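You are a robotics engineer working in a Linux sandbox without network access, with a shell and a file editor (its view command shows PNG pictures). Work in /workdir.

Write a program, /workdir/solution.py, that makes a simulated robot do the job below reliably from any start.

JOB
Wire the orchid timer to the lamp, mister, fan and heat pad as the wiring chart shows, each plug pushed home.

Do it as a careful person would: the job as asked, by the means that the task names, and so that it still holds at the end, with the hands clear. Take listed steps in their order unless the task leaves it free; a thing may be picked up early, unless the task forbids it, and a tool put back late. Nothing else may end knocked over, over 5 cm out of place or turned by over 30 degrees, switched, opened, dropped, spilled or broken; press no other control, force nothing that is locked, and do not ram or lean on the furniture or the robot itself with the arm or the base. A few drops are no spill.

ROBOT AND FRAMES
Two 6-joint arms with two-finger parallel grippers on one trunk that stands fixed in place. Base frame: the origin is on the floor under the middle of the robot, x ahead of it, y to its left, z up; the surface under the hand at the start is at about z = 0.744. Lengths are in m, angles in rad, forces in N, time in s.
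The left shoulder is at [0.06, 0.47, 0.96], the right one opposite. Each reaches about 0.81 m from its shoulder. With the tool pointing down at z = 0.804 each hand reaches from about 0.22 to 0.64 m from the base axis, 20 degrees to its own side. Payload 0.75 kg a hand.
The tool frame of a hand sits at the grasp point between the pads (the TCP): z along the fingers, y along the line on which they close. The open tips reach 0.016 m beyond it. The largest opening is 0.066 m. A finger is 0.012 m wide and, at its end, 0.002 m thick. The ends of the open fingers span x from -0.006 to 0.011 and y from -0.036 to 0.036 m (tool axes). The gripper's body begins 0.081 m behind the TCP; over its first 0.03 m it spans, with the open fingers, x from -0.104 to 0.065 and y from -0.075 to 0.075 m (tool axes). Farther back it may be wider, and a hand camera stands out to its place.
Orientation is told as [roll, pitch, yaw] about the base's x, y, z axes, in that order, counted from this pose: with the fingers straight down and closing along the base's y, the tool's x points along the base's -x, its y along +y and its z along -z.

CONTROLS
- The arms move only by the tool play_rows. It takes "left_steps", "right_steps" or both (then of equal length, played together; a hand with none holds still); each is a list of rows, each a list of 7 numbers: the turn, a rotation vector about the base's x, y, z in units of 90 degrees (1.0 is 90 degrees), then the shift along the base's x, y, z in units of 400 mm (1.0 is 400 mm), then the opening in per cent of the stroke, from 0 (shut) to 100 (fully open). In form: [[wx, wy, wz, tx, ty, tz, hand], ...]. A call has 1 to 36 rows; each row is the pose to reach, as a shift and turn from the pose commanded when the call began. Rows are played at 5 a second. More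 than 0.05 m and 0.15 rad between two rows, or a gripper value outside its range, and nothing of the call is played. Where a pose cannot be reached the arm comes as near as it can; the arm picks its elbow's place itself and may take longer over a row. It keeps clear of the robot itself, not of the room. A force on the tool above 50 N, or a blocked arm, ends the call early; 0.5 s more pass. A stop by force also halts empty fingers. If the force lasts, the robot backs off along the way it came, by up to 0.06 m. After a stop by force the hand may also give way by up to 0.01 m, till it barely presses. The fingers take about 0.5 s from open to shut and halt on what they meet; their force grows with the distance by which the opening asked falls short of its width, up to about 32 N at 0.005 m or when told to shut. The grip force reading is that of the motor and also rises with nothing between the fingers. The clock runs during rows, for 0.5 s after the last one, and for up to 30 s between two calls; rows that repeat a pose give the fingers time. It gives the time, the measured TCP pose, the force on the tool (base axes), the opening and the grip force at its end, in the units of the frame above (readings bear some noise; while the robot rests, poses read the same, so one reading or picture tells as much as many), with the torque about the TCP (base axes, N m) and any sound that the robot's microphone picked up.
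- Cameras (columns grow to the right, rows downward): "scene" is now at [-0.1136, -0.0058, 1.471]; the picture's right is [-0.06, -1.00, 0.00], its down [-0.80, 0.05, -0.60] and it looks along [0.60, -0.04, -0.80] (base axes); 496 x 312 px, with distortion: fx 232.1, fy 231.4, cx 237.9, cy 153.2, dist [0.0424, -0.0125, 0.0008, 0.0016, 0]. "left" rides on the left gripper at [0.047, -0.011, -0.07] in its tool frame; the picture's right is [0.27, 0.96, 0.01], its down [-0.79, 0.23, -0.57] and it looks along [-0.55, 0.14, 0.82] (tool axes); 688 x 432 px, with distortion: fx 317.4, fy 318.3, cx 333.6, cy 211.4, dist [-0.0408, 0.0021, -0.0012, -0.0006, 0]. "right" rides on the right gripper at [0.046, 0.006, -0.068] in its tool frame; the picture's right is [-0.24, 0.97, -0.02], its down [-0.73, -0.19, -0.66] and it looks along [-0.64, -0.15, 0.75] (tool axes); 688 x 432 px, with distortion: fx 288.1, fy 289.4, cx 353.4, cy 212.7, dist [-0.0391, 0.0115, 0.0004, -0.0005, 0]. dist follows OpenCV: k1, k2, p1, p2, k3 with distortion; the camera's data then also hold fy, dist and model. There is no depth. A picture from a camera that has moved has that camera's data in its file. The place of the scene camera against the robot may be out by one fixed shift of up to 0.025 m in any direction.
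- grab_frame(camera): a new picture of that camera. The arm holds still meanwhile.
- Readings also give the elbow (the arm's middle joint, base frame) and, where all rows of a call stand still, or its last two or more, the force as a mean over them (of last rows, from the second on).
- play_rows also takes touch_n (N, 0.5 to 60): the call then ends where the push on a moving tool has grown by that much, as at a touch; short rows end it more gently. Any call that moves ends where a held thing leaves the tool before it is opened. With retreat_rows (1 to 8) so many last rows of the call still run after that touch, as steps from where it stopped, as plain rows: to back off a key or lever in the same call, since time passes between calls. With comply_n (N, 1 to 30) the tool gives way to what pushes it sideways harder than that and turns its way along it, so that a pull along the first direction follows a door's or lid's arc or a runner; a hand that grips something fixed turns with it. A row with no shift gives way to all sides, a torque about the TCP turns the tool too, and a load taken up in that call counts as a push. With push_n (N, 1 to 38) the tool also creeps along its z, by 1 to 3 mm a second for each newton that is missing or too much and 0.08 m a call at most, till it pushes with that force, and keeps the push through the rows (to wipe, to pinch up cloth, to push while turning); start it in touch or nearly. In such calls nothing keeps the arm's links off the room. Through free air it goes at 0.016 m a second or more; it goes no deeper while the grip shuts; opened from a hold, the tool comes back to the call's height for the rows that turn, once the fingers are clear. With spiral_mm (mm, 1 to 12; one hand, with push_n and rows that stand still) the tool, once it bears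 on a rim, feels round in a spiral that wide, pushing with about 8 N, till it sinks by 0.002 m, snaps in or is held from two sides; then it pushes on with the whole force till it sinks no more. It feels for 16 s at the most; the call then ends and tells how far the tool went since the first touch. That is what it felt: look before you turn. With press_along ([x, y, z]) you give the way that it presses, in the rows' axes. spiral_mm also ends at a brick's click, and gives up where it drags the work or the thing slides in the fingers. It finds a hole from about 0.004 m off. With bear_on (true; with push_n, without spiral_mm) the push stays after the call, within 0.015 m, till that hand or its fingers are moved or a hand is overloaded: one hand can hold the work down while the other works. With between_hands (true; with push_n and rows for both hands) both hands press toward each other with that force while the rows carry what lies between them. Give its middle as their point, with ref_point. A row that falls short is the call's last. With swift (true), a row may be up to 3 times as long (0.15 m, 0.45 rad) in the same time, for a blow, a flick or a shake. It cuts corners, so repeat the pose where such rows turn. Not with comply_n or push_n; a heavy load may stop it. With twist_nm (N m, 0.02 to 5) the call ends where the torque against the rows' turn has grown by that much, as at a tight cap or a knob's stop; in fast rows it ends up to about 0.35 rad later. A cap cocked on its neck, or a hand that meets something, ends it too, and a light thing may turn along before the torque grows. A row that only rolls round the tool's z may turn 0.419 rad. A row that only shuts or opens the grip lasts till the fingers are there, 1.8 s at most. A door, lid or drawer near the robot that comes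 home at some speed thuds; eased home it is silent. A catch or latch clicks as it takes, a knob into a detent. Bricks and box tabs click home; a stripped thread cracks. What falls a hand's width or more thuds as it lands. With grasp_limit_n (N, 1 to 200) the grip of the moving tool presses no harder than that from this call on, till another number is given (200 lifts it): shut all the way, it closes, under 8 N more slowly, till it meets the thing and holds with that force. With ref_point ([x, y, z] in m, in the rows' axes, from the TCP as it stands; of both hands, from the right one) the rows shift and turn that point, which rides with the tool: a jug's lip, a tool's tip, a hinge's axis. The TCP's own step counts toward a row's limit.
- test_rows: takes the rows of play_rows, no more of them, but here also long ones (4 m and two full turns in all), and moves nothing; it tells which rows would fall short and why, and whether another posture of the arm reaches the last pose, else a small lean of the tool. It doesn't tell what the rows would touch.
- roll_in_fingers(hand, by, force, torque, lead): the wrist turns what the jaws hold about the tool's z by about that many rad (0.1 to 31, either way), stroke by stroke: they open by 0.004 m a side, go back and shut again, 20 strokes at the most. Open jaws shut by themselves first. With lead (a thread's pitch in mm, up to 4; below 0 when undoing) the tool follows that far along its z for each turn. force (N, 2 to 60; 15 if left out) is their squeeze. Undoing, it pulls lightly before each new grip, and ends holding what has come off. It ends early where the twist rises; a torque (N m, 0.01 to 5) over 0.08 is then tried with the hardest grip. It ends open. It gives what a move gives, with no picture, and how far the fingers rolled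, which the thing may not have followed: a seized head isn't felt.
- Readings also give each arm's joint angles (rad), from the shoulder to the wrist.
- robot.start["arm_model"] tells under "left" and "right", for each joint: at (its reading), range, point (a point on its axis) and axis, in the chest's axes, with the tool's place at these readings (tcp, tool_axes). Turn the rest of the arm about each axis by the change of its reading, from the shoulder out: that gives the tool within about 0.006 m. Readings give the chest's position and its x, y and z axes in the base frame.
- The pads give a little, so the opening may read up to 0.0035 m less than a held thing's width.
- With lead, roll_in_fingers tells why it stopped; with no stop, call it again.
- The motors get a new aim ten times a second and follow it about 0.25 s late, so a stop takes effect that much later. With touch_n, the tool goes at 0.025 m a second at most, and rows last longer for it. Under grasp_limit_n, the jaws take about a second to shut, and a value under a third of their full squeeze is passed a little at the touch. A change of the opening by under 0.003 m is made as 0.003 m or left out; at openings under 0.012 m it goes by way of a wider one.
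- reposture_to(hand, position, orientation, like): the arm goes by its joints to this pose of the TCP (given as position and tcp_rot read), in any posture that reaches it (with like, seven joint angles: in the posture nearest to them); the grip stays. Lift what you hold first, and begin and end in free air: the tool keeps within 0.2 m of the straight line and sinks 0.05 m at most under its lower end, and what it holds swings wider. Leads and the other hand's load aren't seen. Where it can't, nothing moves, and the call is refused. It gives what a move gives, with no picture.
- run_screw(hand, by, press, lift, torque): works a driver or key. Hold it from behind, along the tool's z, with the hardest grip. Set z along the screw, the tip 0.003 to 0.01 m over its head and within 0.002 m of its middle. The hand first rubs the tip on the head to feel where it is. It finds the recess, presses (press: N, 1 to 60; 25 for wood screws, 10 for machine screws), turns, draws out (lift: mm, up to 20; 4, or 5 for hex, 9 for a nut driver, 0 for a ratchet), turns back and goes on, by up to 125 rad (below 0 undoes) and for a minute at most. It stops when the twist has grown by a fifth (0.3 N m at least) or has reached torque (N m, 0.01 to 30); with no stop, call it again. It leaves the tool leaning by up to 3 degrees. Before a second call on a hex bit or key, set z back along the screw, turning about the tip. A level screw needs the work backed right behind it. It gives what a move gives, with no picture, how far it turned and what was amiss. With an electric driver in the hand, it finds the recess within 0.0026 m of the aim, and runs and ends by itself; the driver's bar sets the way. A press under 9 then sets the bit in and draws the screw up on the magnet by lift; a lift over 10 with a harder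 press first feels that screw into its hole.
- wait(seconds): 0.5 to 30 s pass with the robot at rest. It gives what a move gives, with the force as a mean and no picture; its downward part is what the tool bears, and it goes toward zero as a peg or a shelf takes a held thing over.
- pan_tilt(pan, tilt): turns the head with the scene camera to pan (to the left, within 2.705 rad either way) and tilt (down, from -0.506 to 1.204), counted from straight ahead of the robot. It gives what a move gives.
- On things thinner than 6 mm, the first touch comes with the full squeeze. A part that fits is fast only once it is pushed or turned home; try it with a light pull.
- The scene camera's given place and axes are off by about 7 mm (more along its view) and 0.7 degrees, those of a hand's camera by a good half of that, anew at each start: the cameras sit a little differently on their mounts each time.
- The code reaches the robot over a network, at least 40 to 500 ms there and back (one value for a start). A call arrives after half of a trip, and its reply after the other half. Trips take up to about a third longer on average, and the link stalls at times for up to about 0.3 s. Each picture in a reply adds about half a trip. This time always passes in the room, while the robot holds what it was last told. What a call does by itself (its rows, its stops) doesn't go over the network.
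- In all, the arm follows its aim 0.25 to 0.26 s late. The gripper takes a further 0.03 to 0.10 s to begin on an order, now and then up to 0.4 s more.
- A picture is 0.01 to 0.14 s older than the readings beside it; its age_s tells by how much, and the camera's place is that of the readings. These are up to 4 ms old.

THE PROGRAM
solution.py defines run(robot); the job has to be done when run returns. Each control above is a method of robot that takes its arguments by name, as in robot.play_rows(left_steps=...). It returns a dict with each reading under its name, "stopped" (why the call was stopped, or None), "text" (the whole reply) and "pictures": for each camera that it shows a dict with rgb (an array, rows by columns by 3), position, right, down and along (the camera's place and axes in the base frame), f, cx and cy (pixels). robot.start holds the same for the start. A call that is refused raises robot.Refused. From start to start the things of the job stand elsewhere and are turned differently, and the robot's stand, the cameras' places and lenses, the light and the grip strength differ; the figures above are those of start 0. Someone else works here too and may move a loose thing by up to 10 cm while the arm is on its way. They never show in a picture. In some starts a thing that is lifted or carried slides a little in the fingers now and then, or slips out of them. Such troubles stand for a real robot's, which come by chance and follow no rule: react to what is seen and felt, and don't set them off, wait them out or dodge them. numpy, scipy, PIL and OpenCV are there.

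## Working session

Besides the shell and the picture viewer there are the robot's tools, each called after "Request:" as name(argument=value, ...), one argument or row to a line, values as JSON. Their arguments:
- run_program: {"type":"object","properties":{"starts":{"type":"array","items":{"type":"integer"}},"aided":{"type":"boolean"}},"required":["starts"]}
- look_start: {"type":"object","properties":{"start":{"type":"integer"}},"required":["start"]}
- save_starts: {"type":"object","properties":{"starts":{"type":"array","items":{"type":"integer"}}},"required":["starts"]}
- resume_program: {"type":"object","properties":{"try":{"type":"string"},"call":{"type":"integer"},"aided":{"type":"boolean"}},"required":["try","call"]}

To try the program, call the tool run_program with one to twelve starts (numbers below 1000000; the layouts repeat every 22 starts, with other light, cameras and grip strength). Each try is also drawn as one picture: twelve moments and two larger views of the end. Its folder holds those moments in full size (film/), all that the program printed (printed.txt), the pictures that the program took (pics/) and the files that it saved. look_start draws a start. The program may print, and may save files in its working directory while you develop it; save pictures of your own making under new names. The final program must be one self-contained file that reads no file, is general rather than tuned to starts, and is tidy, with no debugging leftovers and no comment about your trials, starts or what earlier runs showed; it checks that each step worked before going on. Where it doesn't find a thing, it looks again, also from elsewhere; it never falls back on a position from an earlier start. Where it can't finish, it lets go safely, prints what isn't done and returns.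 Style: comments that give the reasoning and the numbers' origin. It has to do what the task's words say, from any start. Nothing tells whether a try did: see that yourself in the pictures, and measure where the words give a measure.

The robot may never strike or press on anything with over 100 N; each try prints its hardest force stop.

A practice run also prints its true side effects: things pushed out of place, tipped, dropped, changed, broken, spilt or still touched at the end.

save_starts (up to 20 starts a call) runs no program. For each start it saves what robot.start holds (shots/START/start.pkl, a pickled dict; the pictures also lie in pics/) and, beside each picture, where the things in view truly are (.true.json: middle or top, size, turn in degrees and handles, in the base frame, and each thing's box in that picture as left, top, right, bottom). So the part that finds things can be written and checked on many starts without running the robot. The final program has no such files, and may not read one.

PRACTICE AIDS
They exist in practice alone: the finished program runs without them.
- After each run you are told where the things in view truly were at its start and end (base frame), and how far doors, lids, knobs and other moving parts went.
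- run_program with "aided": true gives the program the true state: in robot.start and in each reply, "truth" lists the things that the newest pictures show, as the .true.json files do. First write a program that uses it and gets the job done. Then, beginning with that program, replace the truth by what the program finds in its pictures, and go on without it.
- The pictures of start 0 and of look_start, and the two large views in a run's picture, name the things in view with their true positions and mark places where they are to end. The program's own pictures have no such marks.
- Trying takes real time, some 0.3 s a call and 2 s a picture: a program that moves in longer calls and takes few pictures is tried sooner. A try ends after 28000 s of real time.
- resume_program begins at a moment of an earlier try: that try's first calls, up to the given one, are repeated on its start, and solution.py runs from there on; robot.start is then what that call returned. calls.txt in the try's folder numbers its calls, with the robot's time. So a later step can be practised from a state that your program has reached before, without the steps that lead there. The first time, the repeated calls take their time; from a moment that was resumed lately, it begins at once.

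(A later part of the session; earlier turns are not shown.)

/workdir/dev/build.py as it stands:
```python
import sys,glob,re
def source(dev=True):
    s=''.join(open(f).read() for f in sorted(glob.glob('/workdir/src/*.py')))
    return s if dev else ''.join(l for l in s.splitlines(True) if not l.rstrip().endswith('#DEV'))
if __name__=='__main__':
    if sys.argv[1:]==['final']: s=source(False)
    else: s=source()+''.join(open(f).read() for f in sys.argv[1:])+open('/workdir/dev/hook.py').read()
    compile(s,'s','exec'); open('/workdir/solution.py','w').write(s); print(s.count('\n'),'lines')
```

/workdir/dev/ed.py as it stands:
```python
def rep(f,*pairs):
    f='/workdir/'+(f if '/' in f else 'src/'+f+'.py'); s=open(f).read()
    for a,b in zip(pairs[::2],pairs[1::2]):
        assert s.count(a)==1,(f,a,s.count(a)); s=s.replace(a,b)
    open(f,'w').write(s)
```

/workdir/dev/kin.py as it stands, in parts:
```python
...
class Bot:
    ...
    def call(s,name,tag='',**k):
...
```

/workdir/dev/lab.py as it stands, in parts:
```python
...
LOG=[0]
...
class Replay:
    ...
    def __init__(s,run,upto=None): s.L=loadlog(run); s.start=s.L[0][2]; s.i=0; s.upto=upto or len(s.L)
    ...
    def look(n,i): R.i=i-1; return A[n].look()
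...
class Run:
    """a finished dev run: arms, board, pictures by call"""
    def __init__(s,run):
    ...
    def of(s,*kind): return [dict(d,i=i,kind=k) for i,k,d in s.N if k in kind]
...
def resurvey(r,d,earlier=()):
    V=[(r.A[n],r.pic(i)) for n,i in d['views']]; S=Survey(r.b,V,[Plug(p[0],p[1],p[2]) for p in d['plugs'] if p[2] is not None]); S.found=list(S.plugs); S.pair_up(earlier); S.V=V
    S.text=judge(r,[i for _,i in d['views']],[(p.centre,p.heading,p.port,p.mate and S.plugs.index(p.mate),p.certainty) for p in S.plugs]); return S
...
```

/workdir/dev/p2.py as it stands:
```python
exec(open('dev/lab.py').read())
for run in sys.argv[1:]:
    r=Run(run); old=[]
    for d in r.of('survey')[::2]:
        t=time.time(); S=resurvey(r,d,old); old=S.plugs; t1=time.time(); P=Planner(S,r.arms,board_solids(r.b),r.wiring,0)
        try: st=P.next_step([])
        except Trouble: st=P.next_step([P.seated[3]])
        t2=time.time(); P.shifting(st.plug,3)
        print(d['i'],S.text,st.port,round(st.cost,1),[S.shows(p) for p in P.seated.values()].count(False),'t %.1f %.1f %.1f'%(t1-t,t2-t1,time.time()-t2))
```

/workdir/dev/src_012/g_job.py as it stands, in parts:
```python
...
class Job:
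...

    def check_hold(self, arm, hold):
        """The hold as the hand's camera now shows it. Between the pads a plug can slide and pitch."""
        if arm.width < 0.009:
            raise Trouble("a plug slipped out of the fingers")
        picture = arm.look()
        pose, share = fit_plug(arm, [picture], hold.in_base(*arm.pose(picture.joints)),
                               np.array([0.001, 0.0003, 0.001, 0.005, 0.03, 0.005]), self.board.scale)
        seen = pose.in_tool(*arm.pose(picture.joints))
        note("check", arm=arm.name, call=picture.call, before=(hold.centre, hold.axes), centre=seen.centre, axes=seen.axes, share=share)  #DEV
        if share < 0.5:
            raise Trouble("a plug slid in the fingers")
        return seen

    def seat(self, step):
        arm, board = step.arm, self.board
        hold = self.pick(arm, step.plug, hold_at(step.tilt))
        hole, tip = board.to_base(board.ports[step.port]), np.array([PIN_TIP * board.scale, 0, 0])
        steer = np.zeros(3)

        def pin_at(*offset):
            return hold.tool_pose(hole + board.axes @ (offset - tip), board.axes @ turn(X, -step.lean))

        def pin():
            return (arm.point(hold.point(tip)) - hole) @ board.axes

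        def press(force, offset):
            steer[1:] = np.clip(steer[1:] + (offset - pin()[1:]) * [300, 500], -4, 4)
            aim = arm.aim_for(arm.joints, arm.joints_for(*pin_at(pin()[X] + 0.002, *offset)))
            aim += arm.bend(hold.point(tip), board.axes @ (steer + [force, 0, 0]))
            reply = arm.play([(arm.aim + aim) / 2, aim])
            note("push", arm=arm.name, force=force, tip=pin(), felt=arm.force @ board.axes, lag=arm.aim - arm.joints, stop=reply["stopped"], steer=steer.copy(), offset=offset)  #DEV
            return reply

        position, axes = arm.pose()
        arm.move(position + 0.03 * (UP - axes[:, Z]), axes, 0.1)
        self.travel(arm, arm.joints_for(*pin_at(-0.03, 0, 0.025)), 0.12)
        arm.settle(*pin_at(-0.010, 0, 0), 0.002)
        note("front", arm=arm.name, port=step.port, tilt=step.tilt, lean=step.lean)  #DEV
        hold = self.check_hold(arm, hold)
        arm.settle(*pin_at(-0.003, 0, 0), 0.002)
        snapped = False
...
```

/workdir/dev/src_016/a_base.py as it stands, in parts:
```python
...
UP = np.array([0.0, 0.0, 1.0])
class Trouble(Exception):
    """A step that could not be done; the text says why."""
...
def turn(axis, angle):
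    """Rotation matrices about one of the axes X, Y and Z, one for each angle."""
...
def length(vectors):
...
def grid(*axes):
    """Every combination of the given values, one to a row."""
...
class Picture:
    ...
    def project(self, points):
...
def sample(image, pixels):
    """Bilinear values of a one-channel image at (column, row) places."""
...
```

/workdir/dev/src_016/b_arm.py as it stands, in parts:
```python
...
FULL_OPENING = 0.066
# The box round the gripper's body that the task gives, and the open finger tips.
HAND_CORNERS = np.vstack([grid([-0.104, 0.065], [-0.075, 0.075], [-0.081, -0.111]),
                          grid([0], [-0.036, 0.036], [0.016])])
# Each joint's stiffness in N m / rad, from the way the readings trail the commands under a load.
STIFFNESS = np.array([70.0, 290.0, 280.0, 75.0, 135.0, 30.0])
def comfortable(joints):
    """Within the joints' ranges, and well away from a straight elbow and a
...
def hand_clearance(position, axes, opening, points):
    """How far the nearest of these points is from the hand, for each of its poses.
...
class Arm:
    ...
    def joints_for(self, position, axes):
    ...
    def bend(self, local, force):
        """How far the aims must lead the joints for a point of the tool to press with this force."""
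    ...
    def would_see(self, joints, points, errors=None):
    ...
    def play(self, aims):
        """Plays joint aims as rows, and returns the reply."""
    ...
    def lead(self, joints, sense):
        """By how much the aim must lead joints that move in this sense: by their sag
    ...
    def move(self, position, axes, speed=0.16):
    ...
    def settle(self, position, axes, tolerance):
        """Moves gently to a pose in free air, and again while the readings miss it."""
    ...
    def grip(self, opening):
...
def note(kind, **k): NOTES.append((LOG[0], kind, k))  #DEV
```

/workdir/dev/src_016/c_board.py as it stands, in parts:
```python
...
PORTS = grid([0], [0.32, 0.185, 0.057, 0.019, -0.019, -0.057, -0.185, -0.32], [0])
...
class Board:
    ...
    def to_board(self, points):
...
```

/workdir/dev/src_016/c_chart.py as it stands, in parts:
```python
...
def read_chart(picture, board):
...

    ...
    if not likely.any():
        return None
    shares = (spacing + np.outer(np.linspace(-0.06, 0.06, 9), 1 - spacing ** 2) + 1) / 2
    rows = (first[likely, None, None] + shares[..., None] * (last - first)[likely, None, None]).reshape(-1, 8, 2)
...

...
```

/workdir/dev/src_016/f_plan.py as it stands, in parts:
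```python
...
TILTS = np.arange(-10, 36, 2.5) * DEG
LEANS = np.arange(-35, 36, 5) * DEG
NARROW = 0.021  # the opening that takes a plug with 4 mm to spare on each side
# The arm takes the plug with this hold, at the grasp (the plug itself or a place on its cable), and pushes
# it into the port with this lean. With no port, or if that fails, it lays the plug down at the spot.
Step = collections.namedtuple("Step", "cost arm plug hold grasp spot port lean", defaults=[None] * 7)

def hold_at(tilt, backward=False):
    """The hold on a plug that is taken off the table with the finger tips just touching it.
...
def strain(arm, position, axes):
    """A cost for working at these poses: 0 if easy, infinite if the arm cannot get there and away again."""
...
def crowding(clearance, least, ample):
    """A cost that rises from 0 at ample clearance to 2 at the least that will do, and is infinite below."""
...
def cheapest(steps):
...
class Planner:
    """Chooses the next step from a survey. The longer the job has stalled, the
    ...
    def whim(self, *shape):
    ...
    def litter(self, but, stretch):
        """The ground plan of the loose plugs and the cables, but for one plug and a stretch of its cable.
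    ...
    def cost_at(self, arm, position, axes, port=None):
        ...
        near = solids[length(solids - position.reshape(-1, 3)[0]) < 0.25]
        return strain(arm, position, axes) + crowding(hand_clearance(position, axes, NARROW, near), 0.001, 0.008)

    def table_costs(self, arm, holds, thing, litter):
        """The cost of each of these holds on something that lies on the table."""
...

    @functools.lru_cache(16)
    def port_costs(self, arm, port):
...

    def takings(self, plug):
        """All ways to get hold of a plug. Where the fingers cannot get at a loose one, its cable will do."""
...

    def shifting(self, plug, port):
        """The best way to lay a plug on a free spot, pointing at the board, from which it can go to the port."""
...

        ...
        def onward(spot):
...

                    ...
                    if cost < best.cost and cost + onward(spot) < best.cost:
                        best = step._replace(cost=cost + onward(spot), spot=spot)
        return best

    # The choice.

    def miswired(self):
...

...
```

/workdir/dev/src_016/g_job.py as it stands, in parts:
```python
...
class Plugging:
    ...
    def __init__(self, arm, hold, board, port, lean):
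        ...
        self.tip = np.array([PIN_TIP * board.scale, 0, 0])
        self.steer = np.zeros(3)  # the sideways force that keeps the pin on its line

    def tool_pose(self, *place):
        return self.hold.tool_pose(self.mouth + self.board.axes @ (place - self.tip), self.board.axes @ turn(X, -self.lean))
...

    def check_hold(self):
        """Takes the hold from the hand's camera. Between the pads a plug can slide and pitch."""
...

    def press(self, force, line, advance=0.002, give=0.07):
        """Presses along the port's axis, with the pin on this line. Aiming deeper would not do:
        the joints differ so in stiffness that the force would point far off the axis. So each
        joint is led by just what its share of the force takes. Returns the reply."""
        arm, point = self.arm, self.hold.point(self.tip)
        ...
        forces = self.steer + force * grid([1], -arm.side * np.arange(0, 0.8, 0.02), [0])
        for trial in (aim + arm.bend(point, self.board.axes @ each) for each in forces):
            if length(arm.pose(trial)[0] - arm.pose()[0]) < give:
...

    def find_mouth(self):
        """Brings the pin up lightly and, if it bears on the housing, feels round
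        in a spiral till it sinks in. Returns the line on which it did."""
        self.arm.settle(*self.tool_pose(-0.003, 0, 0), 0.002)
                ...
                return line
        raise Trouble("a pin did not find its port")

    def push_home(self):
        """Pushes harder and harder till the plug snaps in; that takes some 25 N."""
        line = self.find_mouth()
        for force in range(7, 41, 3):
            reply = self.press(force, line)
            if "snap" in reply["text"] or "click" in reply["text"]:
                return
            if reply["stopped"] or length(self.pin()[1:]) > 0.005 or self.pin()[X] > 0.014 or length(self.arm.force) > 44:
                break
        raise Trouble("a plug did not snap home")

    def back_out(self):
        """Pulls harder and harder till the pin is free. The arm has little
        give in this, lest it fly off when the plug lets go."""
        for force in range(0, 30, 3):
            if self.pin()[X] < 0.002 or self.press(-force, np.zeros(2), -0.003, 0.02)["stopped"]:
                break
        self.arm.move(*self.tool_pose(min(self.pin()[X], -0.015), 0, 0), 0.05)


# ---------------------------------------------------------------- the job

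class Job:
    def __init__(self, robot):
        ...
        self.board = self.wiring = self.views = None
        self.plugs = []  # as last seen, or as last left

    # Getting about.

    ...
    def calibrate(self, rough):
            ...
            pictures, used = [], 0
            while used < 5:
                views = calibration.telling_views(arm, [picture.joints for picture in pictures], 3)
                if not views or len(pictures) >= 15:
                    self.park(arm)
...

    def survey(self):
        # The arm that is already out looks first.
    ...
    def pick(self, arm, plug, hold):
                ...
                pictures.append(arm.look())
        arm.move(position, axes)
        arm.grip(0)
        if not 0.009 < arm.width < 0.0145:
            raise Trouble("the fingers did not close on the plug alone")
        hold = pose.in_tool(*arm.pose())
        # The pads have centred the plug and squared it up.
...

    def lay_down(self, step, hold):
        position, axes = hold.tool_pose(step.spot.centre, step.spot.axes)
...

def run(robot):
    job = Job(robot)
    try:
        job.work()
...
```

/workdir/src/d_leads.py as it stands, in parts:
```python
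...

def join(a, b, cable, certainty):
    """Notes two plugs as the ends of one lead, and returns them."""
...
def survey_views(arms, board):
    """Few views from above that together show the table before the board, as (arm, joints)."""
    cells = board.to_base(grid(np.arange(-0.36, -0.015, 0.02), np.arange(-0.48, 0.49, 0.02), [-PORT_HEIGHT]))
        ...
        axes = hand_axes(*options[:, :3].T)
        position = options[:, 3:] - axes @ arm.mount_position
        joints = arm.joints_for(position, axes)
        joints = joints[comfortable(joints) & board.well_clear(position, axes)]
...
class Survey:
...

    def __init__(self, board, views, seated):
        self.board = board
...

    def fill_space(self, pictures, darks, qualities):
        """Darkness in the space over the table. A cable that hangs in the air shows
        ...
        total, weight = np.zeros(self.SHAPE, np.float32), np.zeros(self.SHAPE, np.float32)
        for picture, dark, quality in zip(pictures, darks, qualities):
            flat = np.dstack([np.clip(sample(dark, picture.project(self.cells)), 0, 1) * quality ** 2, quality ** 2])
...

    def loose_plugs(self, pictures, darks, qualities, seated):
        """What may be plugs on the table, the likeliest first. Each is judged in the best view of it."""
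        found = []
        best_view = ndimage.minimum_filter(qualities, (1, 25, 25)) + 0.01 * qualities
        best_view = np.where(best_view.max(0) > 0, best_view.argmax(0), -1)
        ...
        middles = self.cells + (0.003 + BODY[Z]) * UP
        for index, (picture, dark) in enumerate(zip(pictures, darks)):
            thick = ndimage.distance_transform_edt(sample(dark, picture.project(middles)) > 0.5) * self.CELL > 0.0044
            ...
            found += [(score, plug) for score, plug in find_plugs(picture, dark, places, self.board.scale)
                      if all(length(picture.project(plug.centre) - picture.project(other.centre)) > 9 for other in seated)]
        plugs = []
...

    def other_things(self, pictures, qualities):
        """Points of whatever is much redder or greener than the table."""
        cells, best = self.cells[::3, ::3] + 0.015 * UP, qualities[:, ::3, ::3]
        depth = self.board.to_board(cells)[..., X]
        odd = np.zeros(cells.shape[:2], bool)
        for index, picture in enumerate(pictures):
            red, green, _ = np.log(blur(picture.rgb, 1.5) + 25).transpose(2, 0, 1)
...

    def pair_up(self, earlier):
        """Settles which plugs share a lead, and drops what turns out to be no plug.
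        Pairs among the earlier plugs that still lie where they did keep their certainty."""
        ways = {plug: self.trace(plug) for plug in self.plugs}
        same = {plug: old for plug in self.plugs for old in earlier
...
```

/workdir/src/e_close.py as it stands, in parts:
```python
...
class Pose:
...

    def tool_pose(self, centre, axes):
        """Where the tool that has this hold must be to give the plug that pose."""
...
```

View /workdir/view/a.png

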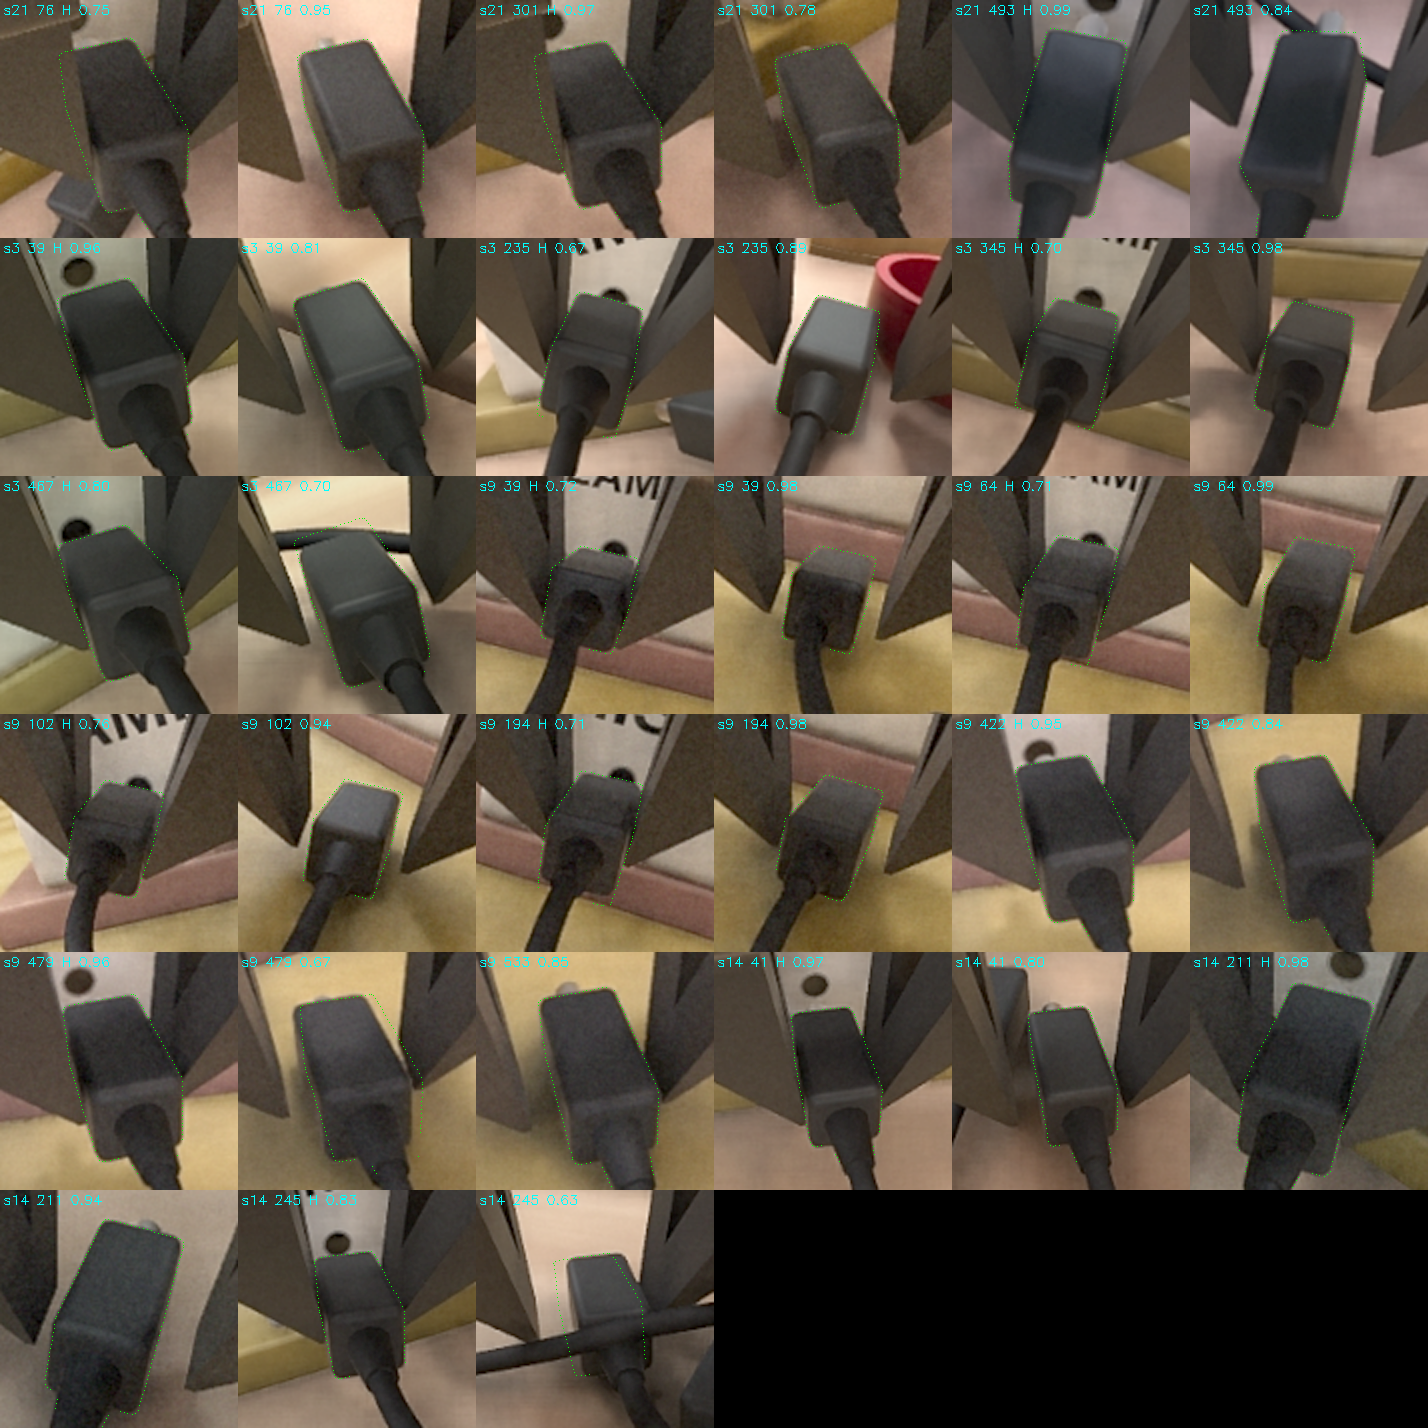

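```bash
cd /workdir && python3 - <<'E'
exec(open('dev/lab.py').read())
for run in('016s3','016s14'): print([(d['port'],round(float(d['gap'])*1e3,1),round(float(d['share']),2)) for d in Run(run).of('home')])
exec(open('dev/ed.py').read())
def between(f,a,b): s=open('src/'+f+'.py').read(); return s[s.index(a):s.index(b) if b else None]
# ---- survey
rep('d_leads','''def join(a, b''','''def plug_in(board, port, lean=0.0):
    """A plug that is home in this port."""
    return Plug(board.to_base(board.ports[port] - [BODY[X] * board.scale, 0, 0]), board.heading, port, lean)


def join(a, b''',
'''    """Few views from above that together show the table before the board, as (arm, joints)."""''','''    """Few views from above that together show the table before the board, as (arm, joints). They differ from call to call."""''',
'''        position = options[:, 3:] - axes @ arm.mount_position
''','''        position = np.random.normal(options[:, 3:], [0.01, 0.02, 0]) - axes @ arm.mount_position
''',
between('d_leads','    def __init__(self, board, views, seated)','    def fill_space'),'''    def __init__(self, board, views):
        self.board, self.plugs = board, []
        self.cells = board.to_base(self.CORNER + self.CELL * grid(range(self.SHAPE[1]), range(self.SHAPE[2]), [0]))
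        self.cells = self.cells.reshape(self.SHAPE[1:] + (3,))
        self.pictures = [picture for _, picture in views]
        self.darks = [arm.darkness(picture, 0.35) for arm, picture in views]
        self.qualities = np.array([view_quality(arm, picture.joints, self.cells) for arm, picture in views], np.float32)
        self.dark = self.fill_space()
        self.clutter = self.other_things()

''','def fill_space(self, pictures, darks, qualities)','def fill_space(self)','in zip(pictures, darks, qualities):','in zip(self.pictures, self.darks, self.qualities):',
'def loose_plugs(self, pictures, darks, qualities, seated)','def loose_plugs(self, seated)','minimum_filter(qualities, (1, 25, 25)) + 0.01 * qualities','minimum_filter(self.qualities, (1, 25, 25)) + 0.01 * self.qualities',
'''        for index, (picture, dark) in enumerate(zip(pictures, darks)):''','''        known = np.reshape([plug.to_base(grid(np.linspace(TAIL, BODY[X], 8), [0], [0])) for plug in seated], (-1, 3))
        for index, (picture, dark) in enumerate(zip(self.pictures, self.darks)):''',
'''if all(length(picture.project(plug.centre) - picture.project(other.centre)) > 9 for other in seated)]''','''if np.all(length(picture.project(plug.centre) - picture.project(known)) > 8)]''',
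'def other_things(self, pictures, qualities)','def other_things(self)','UP, qualities[:, ::3, ::3]','UP, self.qualities[:, ::3, ::3]','in enumerate(pictures):','in enumerate(self.pictures):',
'''    def pair_up(self, earlier):
        """Settles which plugs share a lead, and drops what turns out to be no plug.
        Pairs among the earlier plugs that still lie where they did keep their certainty."""
''','''    def pair_up(self, seated, earlier):
        """Finds the loose plugs, settles which plugs share a lead, and drops what turns out to be
        no plug. Pairs among the earlier plugs that still lie where they did keep their certainty."""
        self.plugs = (seated + self.loose_plugs(seated))[:14]
        self.found = list(self.plugs)  #DEV
''')
rep('dev/lab.py','S=Survey(r.b,V,[Plug(p[0],p[1],p[2]) for p in d[\'plugs\'] if p[2] is not None]); S.found=list(S.plugs); S.pair_up(earlier)','S=Survey(r.b,V); S.pair_up([plug_in(r.b,p[2]) for p in d[\'plugs\'] if p[2] is not None],earlier)')
# ---- planner
rep('f_plan','''# it into the port with this lean. With no port, or if that fails, it lays the plug down at the spot.
Step = collections.namedtuple("Step", "cost arm plug hold grasp spot port lean", defaults=[None] * 7)''','''# it into the port if the step is direct. If not, or if that fails, it lays the plug down at the spot.
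Step = collections.namedtuple("Step", "cost arm plug hold grasp spot port direct", defaults=[None] * 7)''',
'''        return strain(arm, position, axes) + crowding(hand_clearance(position, axes, NARROW, near), 0.001, 0.008)
''','''        lowest = position[..., Z] + np.min(axes[..., Z, :] @ BODY_CORNERS.T, -1)
        return strain(arm, position, axes) + crowding(
            np.minimum(hand_clearance(position, axes, NARROW, near), lowest - self.table - 0.005), 0.001, 0.008)
''',
between('f_plan','    @functools.lru_cache(16)','    def takings'),'''    def lean_costs(self, arm, holds, port):
        """The cost of each lean of the hand, with these holds on a plug that sits in the port."""
        position, axes = holds.tool_pose(plug_in(self.board, port).centre, self.board.axes @ turn(X, -LEANS))
        return self.cost_at(arm, position, axes, port) + (LEANS / 0.5) ** 2

    @functools.lru_cache(16)
    def port_costs(self, arm, port):
        """The cost of each tilt and lean of the hand at the port."""
        # The waist is the softest joint, so the push should have little lever about it.
        lever = self.board.to_board(arm.shoulder)[Y] - PORTS[port, Y]
        return self.lean_costs(arm, hold_at(TILTS[:, None]), port) + (lever / 0.4) ** 4 + ((TILTS[:, None] - 0.38) / 0.25) ** 2

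    def lean_for(self, arm, hold, port):
        costs = self.lean_costs(arm, hold, port)
        if costs.min() == np.inf:
            raise Trouble("a plug sat too badly in the fingers to reach its port")
        return LEANS[costs.argmin()]

    # The kinds of step.

    def seating(self, plug, port):
        """The best way to take a loose plug straight to a port."""
        steps = []
        for arm in self.arms if plug.doubt < np.inf else ():
            at_port = self.port_costs(arm, port).min(1)
            # The hold may come out a little different, so the next tilts should do as well.
            costs = (self.table_costs(arm, hold_at(TILTS), plug, self.litter(plug, slice(4))) + self.whim(len(TILTS))
                     + at_port + 3 * np.isinf(ndimage.maximum_filter(at_port, 3)))
            steps.append(Step(costs.min(), arm, plug, hold_at(TILTS[costs.argmin()]), plug, plug, port, True))
        return cheapest(steps)

''','best = step._replace(cost=cost + onward(spot), spot=spot)','best = step._replace(cost=cost + onward(spot), spot=spot, port=port)',
'''    # The choice.
''','''    def amended(self, step):
        """The step for the same arm, now that the plug's pose is known from close by."""
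        self.arms = [step.arm]
        new = self.seating(step.plug, step.port) if step.direct else Step(np.inf)
        new = new if new.cost < np.inf else self.shifting(step.plug, step.port)
        if new.cost == np.inf:
            raise Trouble("a plug lay so that the hand could not take it")
        return new

    # The choice.
''')
rep('b_arm','''# The box round the gripper's body that the task gives, and the open finger tips.
HAND_CORNERS = np.vstack([grid([-0.104, 0.065], [-0.075, 0.075], [-0.081, -0.111]),
                          grid([0], [-0.036, 0.036], [0.016])])
''','''# The box round the gripper's body that the task gives, the camera's front, and the open finger tips.
BODY_CORNERS = np.vstack([grid([-0.104, 0.065], [-0.075, 0.075], [-0.081, -0.111]), grid([0.07], [-0.035, 0.035], [-0.06])])
HAND_CORNERS = np.vstack([BODY_CORNERS, grid([0], [-0.036, 0.036], [0.016])])
''')
rep('e_close','''    def tool_pose(self''','''    def angles(self):
        """The heading and the pitch of the plug's axis."""
        x, y, z = self.axes[:, X]
        return np.arctan2(y, x), -np.arcsin(z)

    def tool_pose(self''')
# ---- job
rep('g_job','''        self.steer = np.zeros(3)  # the sideways force that keeps the pin on its line
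''','''        self.steer = np.zeros(3)  # the sideways force that keeps the pin on its line
        self.snapped = False
''',between('g_job','    def check_hold','    def press'),'''    def play(self, aim, rows):
        """Goes over to a new aim, listening for the plug. Tells whether the arm got through."""
        reply = self.arm.play(np.linspace(self.arm.aim, aim, rows + 1)[1:])
        self.snapped |= "snap" in reply["text"] or "click" in reply["text"]
        return not reply["stopped"]

''','advance=0.002, give=0.07)','advance=0.002)','takes. Returns the reply."""','takes."""',
between('g_job','        for trial in (aim','    def find_mouth'),'''        aims = aim + np.array([arm.bend(point, self.board.axes @ each) for each in forces])
        through = self.play(aims[np.maximum(length(arm.pose(aims)[0] - arm.pose()[0]), 0.07).argmin()], 2)
        note("push", arm=arm.name, force=force, tip=self.pin(), felt=arm.force @ self.board.axes, lag=arm.aim - arm.joints, steer=self.steer.copy(), offset=line)  #DEV
        return through

    def ease(self):
        self.play(self.arm.joints + self.arm.lead(self.arm.joints, 0), 5)
        note("ease", tip=self.pin(), felt=self.arm.force @ self.board.axes)  #DEV

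''',between('g_job','    def push_home','\n\n# ---------------------------------------------------------------- the job'),'''    def push_home(self):
        """Pushes harder and harder till the plug snaps in, which takes some 20 N. It stops
        short of the arm's force limit, and where the plug is seen to slip in the fingers."""
        line = self.find_mouth()
        for force in range(7, 41, 3) if line is not None else ():
            if (self.snapped or length(self.pin()[1:]) > 0.005 or self.pin()[X] > 0.015
                    or length(self.arm.force) > 46 or not self.press(force, line)):
                break
        if not self.snapped: note("in", call=self.arm.look().call)  #DEV
        self.ease()

    def back_out(self):
        """Pulls harder and harder till the pin is free; in small steps, as the arm springs back when it is."""
        for force in range(0, 30, 2):
            if self.pin()[X] < 0.001 or not self.press(-force, self.pin()[1:], -0.002):
                break
        self.arm.move(*self.tool_pose(min(self.pin()[X], -0.015), 0, 0), 0.05)
''','''sinks in. Returns the line on which it did."""''','''sinks in. Returns the line on which it did, or None."""''','''        raise Trouble("a pin did not find its port")
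''','''        return None
''','while used < 5:','while used < 8:','len(pictures) >= 15','len(pictures) >= 18',
between('g_job','    def survey(self)','        arm.move(position, axes)\n        arm.grip(0)'),'''    def look_at(self, plug, arms, holds):
        """A picture of a plug from a little above and aside of where one of
        these arms would have one of these holds on it. Returns the arm as well."""
        views, solids = [], self.solids()
        for arm, hold in itertools.product(arms, holds):
            position, axes = hold.tool_pose(plug.centre, plug.axes)
            places = position + 0.02 * UP + grid([0, 0.015, 0.03], [-0.045, -0.025, 0, 0.025, 0.045], [-0.045]) @ axes.T
            joints = arm.joints_for(places, axes)
            ends = arm.would_see(joints[:, None], plug.to_base(grid([TAIL, 0, PIN_TIP], [0], [0])))
            merit = (10 * comfortable(joints) + 300 * np.minimum(hand_clearance(places, axes, FULL_OPENING, solids), 0.012)
                     + np.minimum(sample(arm.free_view, ends).min(1) / 30, 1) + 20 * abs(plug.to_plug(places)[:, Y]))
            views += [(value + 0.2 * np.random.random(), arm, posture) for value, posture in zip(merit, joints)]
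        _, arm, joints = max(views, key=lambda view: view[0])
        return arm, self.look_from(arm, joints)

    def gap(self, plug):
        """How far a plug in its port is seen to stand out, or None if there is none."""
        arm, picture = self.look_at(plug_in(self.board, plug.port), self.arms, map(hold_at, TILTS[6::3]))
        pose, share = fit_plug(arm, [picture], Pose(plug.centre, plug.axes),
                               np.diag([0.004, 0.0005, 0.0005, 0.2, 0.08, 0.05]), self.board.scale)
        note("home", arm=arm.name, port=plug.port, call=picture.call, gap=-plug.to_plug(pose.centre)[X], share=share, centre=pose.centre, axes=pose.axes)  #DEV
        return -plug.to_plug(pose.centre)[X] if share > 0.45 else None

    def survey(self):
        """Looks the table over. Ports that do not look as they were left get a close
        look, and so do all once all are filled. Returns the survey and the plugs that are not home."""
        # The arm that is already out looks first.
        order = sorted(self.views, key=lambda view: -abs(view[0].joints - view[0].rest).max())
        survey = Survey(self.board, [(arm, self.look_from(arm, joints)) for arm, joints in order])
        seated, faulty, last_look = [], [], len(self.snapped) == len(PORTS)
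        for port in range(len(PORTS)):
            plug = plug_in(self.board, port, self.snapped.get(port, 0.0))
            expected, shown = port in self.snapped, survey.shows(plug)
            gap = self.gap(plug) if last_look or shown != expected else None
            # The close look is good to about a millimetre.
            if not shown if gap is None else gap > 0.004:
                self.snapped.pop(port, None)
            if port in self.snapped or gap is not None:
                seated.append(plug)
                faulty += [plug] * (port not in self.snapped)
        survey.pair_up(seated, self.plugs)
        self.plugs = survey.plugs
        note("survey", views=[(a.name, p.call) for (a, _), p in zip(order, survey.pictures)], plugs=[(p.centre, p.heading, p.port, self.plugs.index(p.mate), p.certainty, p.cable, p.doubt, p.lean, p.sight) for p in self.plugs])  #DEV
        return survey, faulty

    # Handling a plug.

    def locate(self, arm, plug, pictures):
        """Takes a plug's pose from close pictures. Its cable may hold it nose down, or another one prop it up."""
        spread = np.diag([0.003, 0.003, 0, 0.2, 0.25, 0.12])
        spread[Z, :3] = 0.006 * plug.sight @ plug.axes
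        pose, share = fit_plug(arm, pictures, Pose(plug.centre, plug.axes), spread, self.board.scale)
        note("fit", arm=arm.name, centre=pose.centre, axes=pose.axes, share=share, calls=[p.call for p in pictures])  #DEV
        if share < 0.45:
            raise Trouble("a plug was not where it had been seen")
        plug.centre, (plug.heading, plug.pitch) = pose.centre, pose.angles()

    def pick(self, arm, plug, hold, pictures):
        """Takes a plug, closing in on it by sight. Returns the hold that it got."""
        position, axes = hold.tool_pose(plug.centre, plug.axes)
        if abs(arm.joints_for(position, axes) - arm.joints).max() > 0.6:
            self.travel(arm, arm.joints_for(position + 0.05 * UP, axes))
        arm.opening = NARROW
        for height in (0.018, 0.002):
            arm.settle(*hold.tool_pose(plug.centre + height * UP, plug.axes), 0.0015)
            pictures.append(arm.look())
            self.locate(arm, plug, pictures)
''','''        arm.move(position, axes)
        arm.grip(0)
        if not 0.009''','''        arm.move(*hold.tool_pose(plug.centre - 0.001 * UP, plug.axes))
        arm.grip(0)
        if not 0.009''','hold = pose.in_tool(*arm.pose())','hold = Pose(plug.centre, plug.axes).in_tool(*arm.pose())',
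between('g_job','    def lay_down','\n\ndef run(robot)'),'''    def check_hold(self, arm, hold):
        """The hold as the hand's camera shows it. Between the pads a plug can slide and pitch."""
        picture = arm.look()
        pose, share = fit_plug(arm, [picture], hold.in_base(*arm.pose(picture.joints)),
                               np.diag([0.003, 0.0003, 0.002, 0.005, 0.12, 0.005]), self.board.scale)
        seen = pose.in_tool(*arm.pose(picture.joints))  #DEV
        note("check", arm=arm.name, call=picture.call, before=(hold.centre, hold.axes), centre=seen.centre, axes=seen.axes, share=share)  #DEV
        if share < 0.45 or arm.width < 0.009:
            raise Trouble("a plug slipped in the fingers")
        return pose.in_tool(*arm.pose(picture.joints))

    def lay_down(self, step):
        position, axes = step.hold.tool_pose(step.spot.centre, step.spot.axes)
        self.travel(step.arm, step.arm.joints_for(position + 0.045 * UP, axes), 0.12)
        step.arm.move(position + 0.002 * UP, axes, 0.06)
        step.plug.centre, step.plug.heading = step.spot.centre, step.spot.heading

    def seat(self, planner, step, hold):
        arm, plug = step.arm, step.plug
        for _ in range(3):
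            plugging = Plugging(arm, hold, self.board, step.port, planner.lean_for(arm, hold, step.port))
            self.travel(arm, arm.joints_for(*plugging.tool_pose(-0.03, 0, 0.025)), 0.12)
            arm.settle(*plugging.tool_pose(-0.012, 0, 0), 0.002)
            note("front", arm=arm.name, port=step.port, tilt=np.arctan2(hold.axes[Z, X], -hold.axes[X, X]), lean=plugging.lean)  #DEV
            before = plugging.pin()
            hold = plugging.hold = self.check_hold(arm, hold)
            if length(plugging.pin() - before) < 0.003:
                break
        plugging.push_home()
        if not plugging.snapped:
            plugging.back_out()
            raise Trouble("a plug did not snap home")
        self.snapped[step.port] = plugging.lean
        plug.centre, plug.heading, plug.port = plug_in(self.board, step.port).centre, self.board.heading, step.port

    def carry_out(self, planner, step):
        """Whatever happens, it ends with the plug set down and the fingers clear of it."""
        arm, plug, pictures = step.arm, step.plug, []
        if step.grasp is plug:
            pictures.append(self.look_at(plug, [arm], [step.hold])[1])
            self.locate(arm, plug, pictures)
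            step = planner.amended(step)
        print(LOG[0], arm.name[0], step.port if step.direct else "pull" if plug.port is not None else "shift" if step.grasp is plug else "drag", end="; ")  #DEV
        note("step", arm=arm.name, port=step.port, direct=step.direct, plug=(plug.centre, plug.heading, plug.port), grasp=step.grasp.centre, spot=(step.spot.centre, step.spot.heading), cost=step.cost)  #DEV
        try:
            hold = self.pick(arm, plug, step.hold, pictures) if step.grasp is plug else self.pinch(arm, step.grasp, step.hold)
            if plug.port is not None:
                self.snapped.pop(plug.port, None)
                Plugging(arm, hold, self.board, plug.port, plug.lean).back_out()
                plug.port = None
            try:
                self.rise(arm)
                if step.direct:
                    self.seat(planner, step, hold)
            finally:
                if plug.port is None and (arm.width > 0.002 or step.grasp is not plug):
                    self.lay_down(step)
        finally:
            if arm.opening == 0:
                arm.grip(NARROW)
            if arm.opening == NARROW:
                self.rise(arm)

    def work(self):
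        """Looks, does one step, and looks again, until all plugs are seen to be home and rightly paired."""
        self.get_bearings()
        stalls, most = 0, -1
        while stalls < 12:
            stalls, most = (0, len(self.snapped)) if len(self.snapped) > most else (stalls + 1, most)
            if stalls > 1:
                self.views = survey_views(self.arms, self.board)
            try:
                survey, faulty = self.survey()
                planner = Planner(survey, self.arms, self.solids(), self.wiring, stalls)
                faulty += planner.miswired()
                if len(self.snapped) == len(PORTS) and not faulty:
                    return
                self.carry_out(planner, planner.next_step(faulty))
            except Trouble as trouble:
                print(f"Looking again: {trouble}.")
                note("trouble", text=str(trouble))  #DEV
        raise Trouble("a dozen steps in a row got no further")
''','''        self.plugs = []  # as last seen, or as last left
''','''        self.plugs = []  # as last seen, or as last left
        self.snapped = {}  # the ports in which a plug was heard to snap home, with its lean
''')
E
python3 dev/build.py; python3 dev/p2.py 016s14 2>&1 | tail -5
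```

```text
[(0, -0.7, 0.95), (1, 0.5, 0.97), (2, -0.1, 0.96), (3, 0.0, 0.92), (4, -0.4, 0.94), (5, -0.2, 0.94), (6, 1.1, 0.92), (7, 0.2, 0.96)]
[(0, -0.7, 0.94), (1, 1.1, 0.95), (2, -0.0, 0.94), (3, 1.0, 0.93), (4, -0.1, 0.95), (5, 1.4, 0.96), (6, 0.3, 0.96), (7, 1.0, 0.93)]
1667 lines
41 63,64,35,62 7 1.2 0 t 5.4 0.3 0.1
111 63,30,48,30 6 2.0 0 t 4.4 0.2 0.1
176 30,39,43,30 0 2.0 0 t 4.2 0.1 0.1
245 30,30,59,30 2 2.5 0 t 4.5 0.0 0.1
310 30,30,27,27 3 2.9 0 t 4.8 0.1 0.0
```

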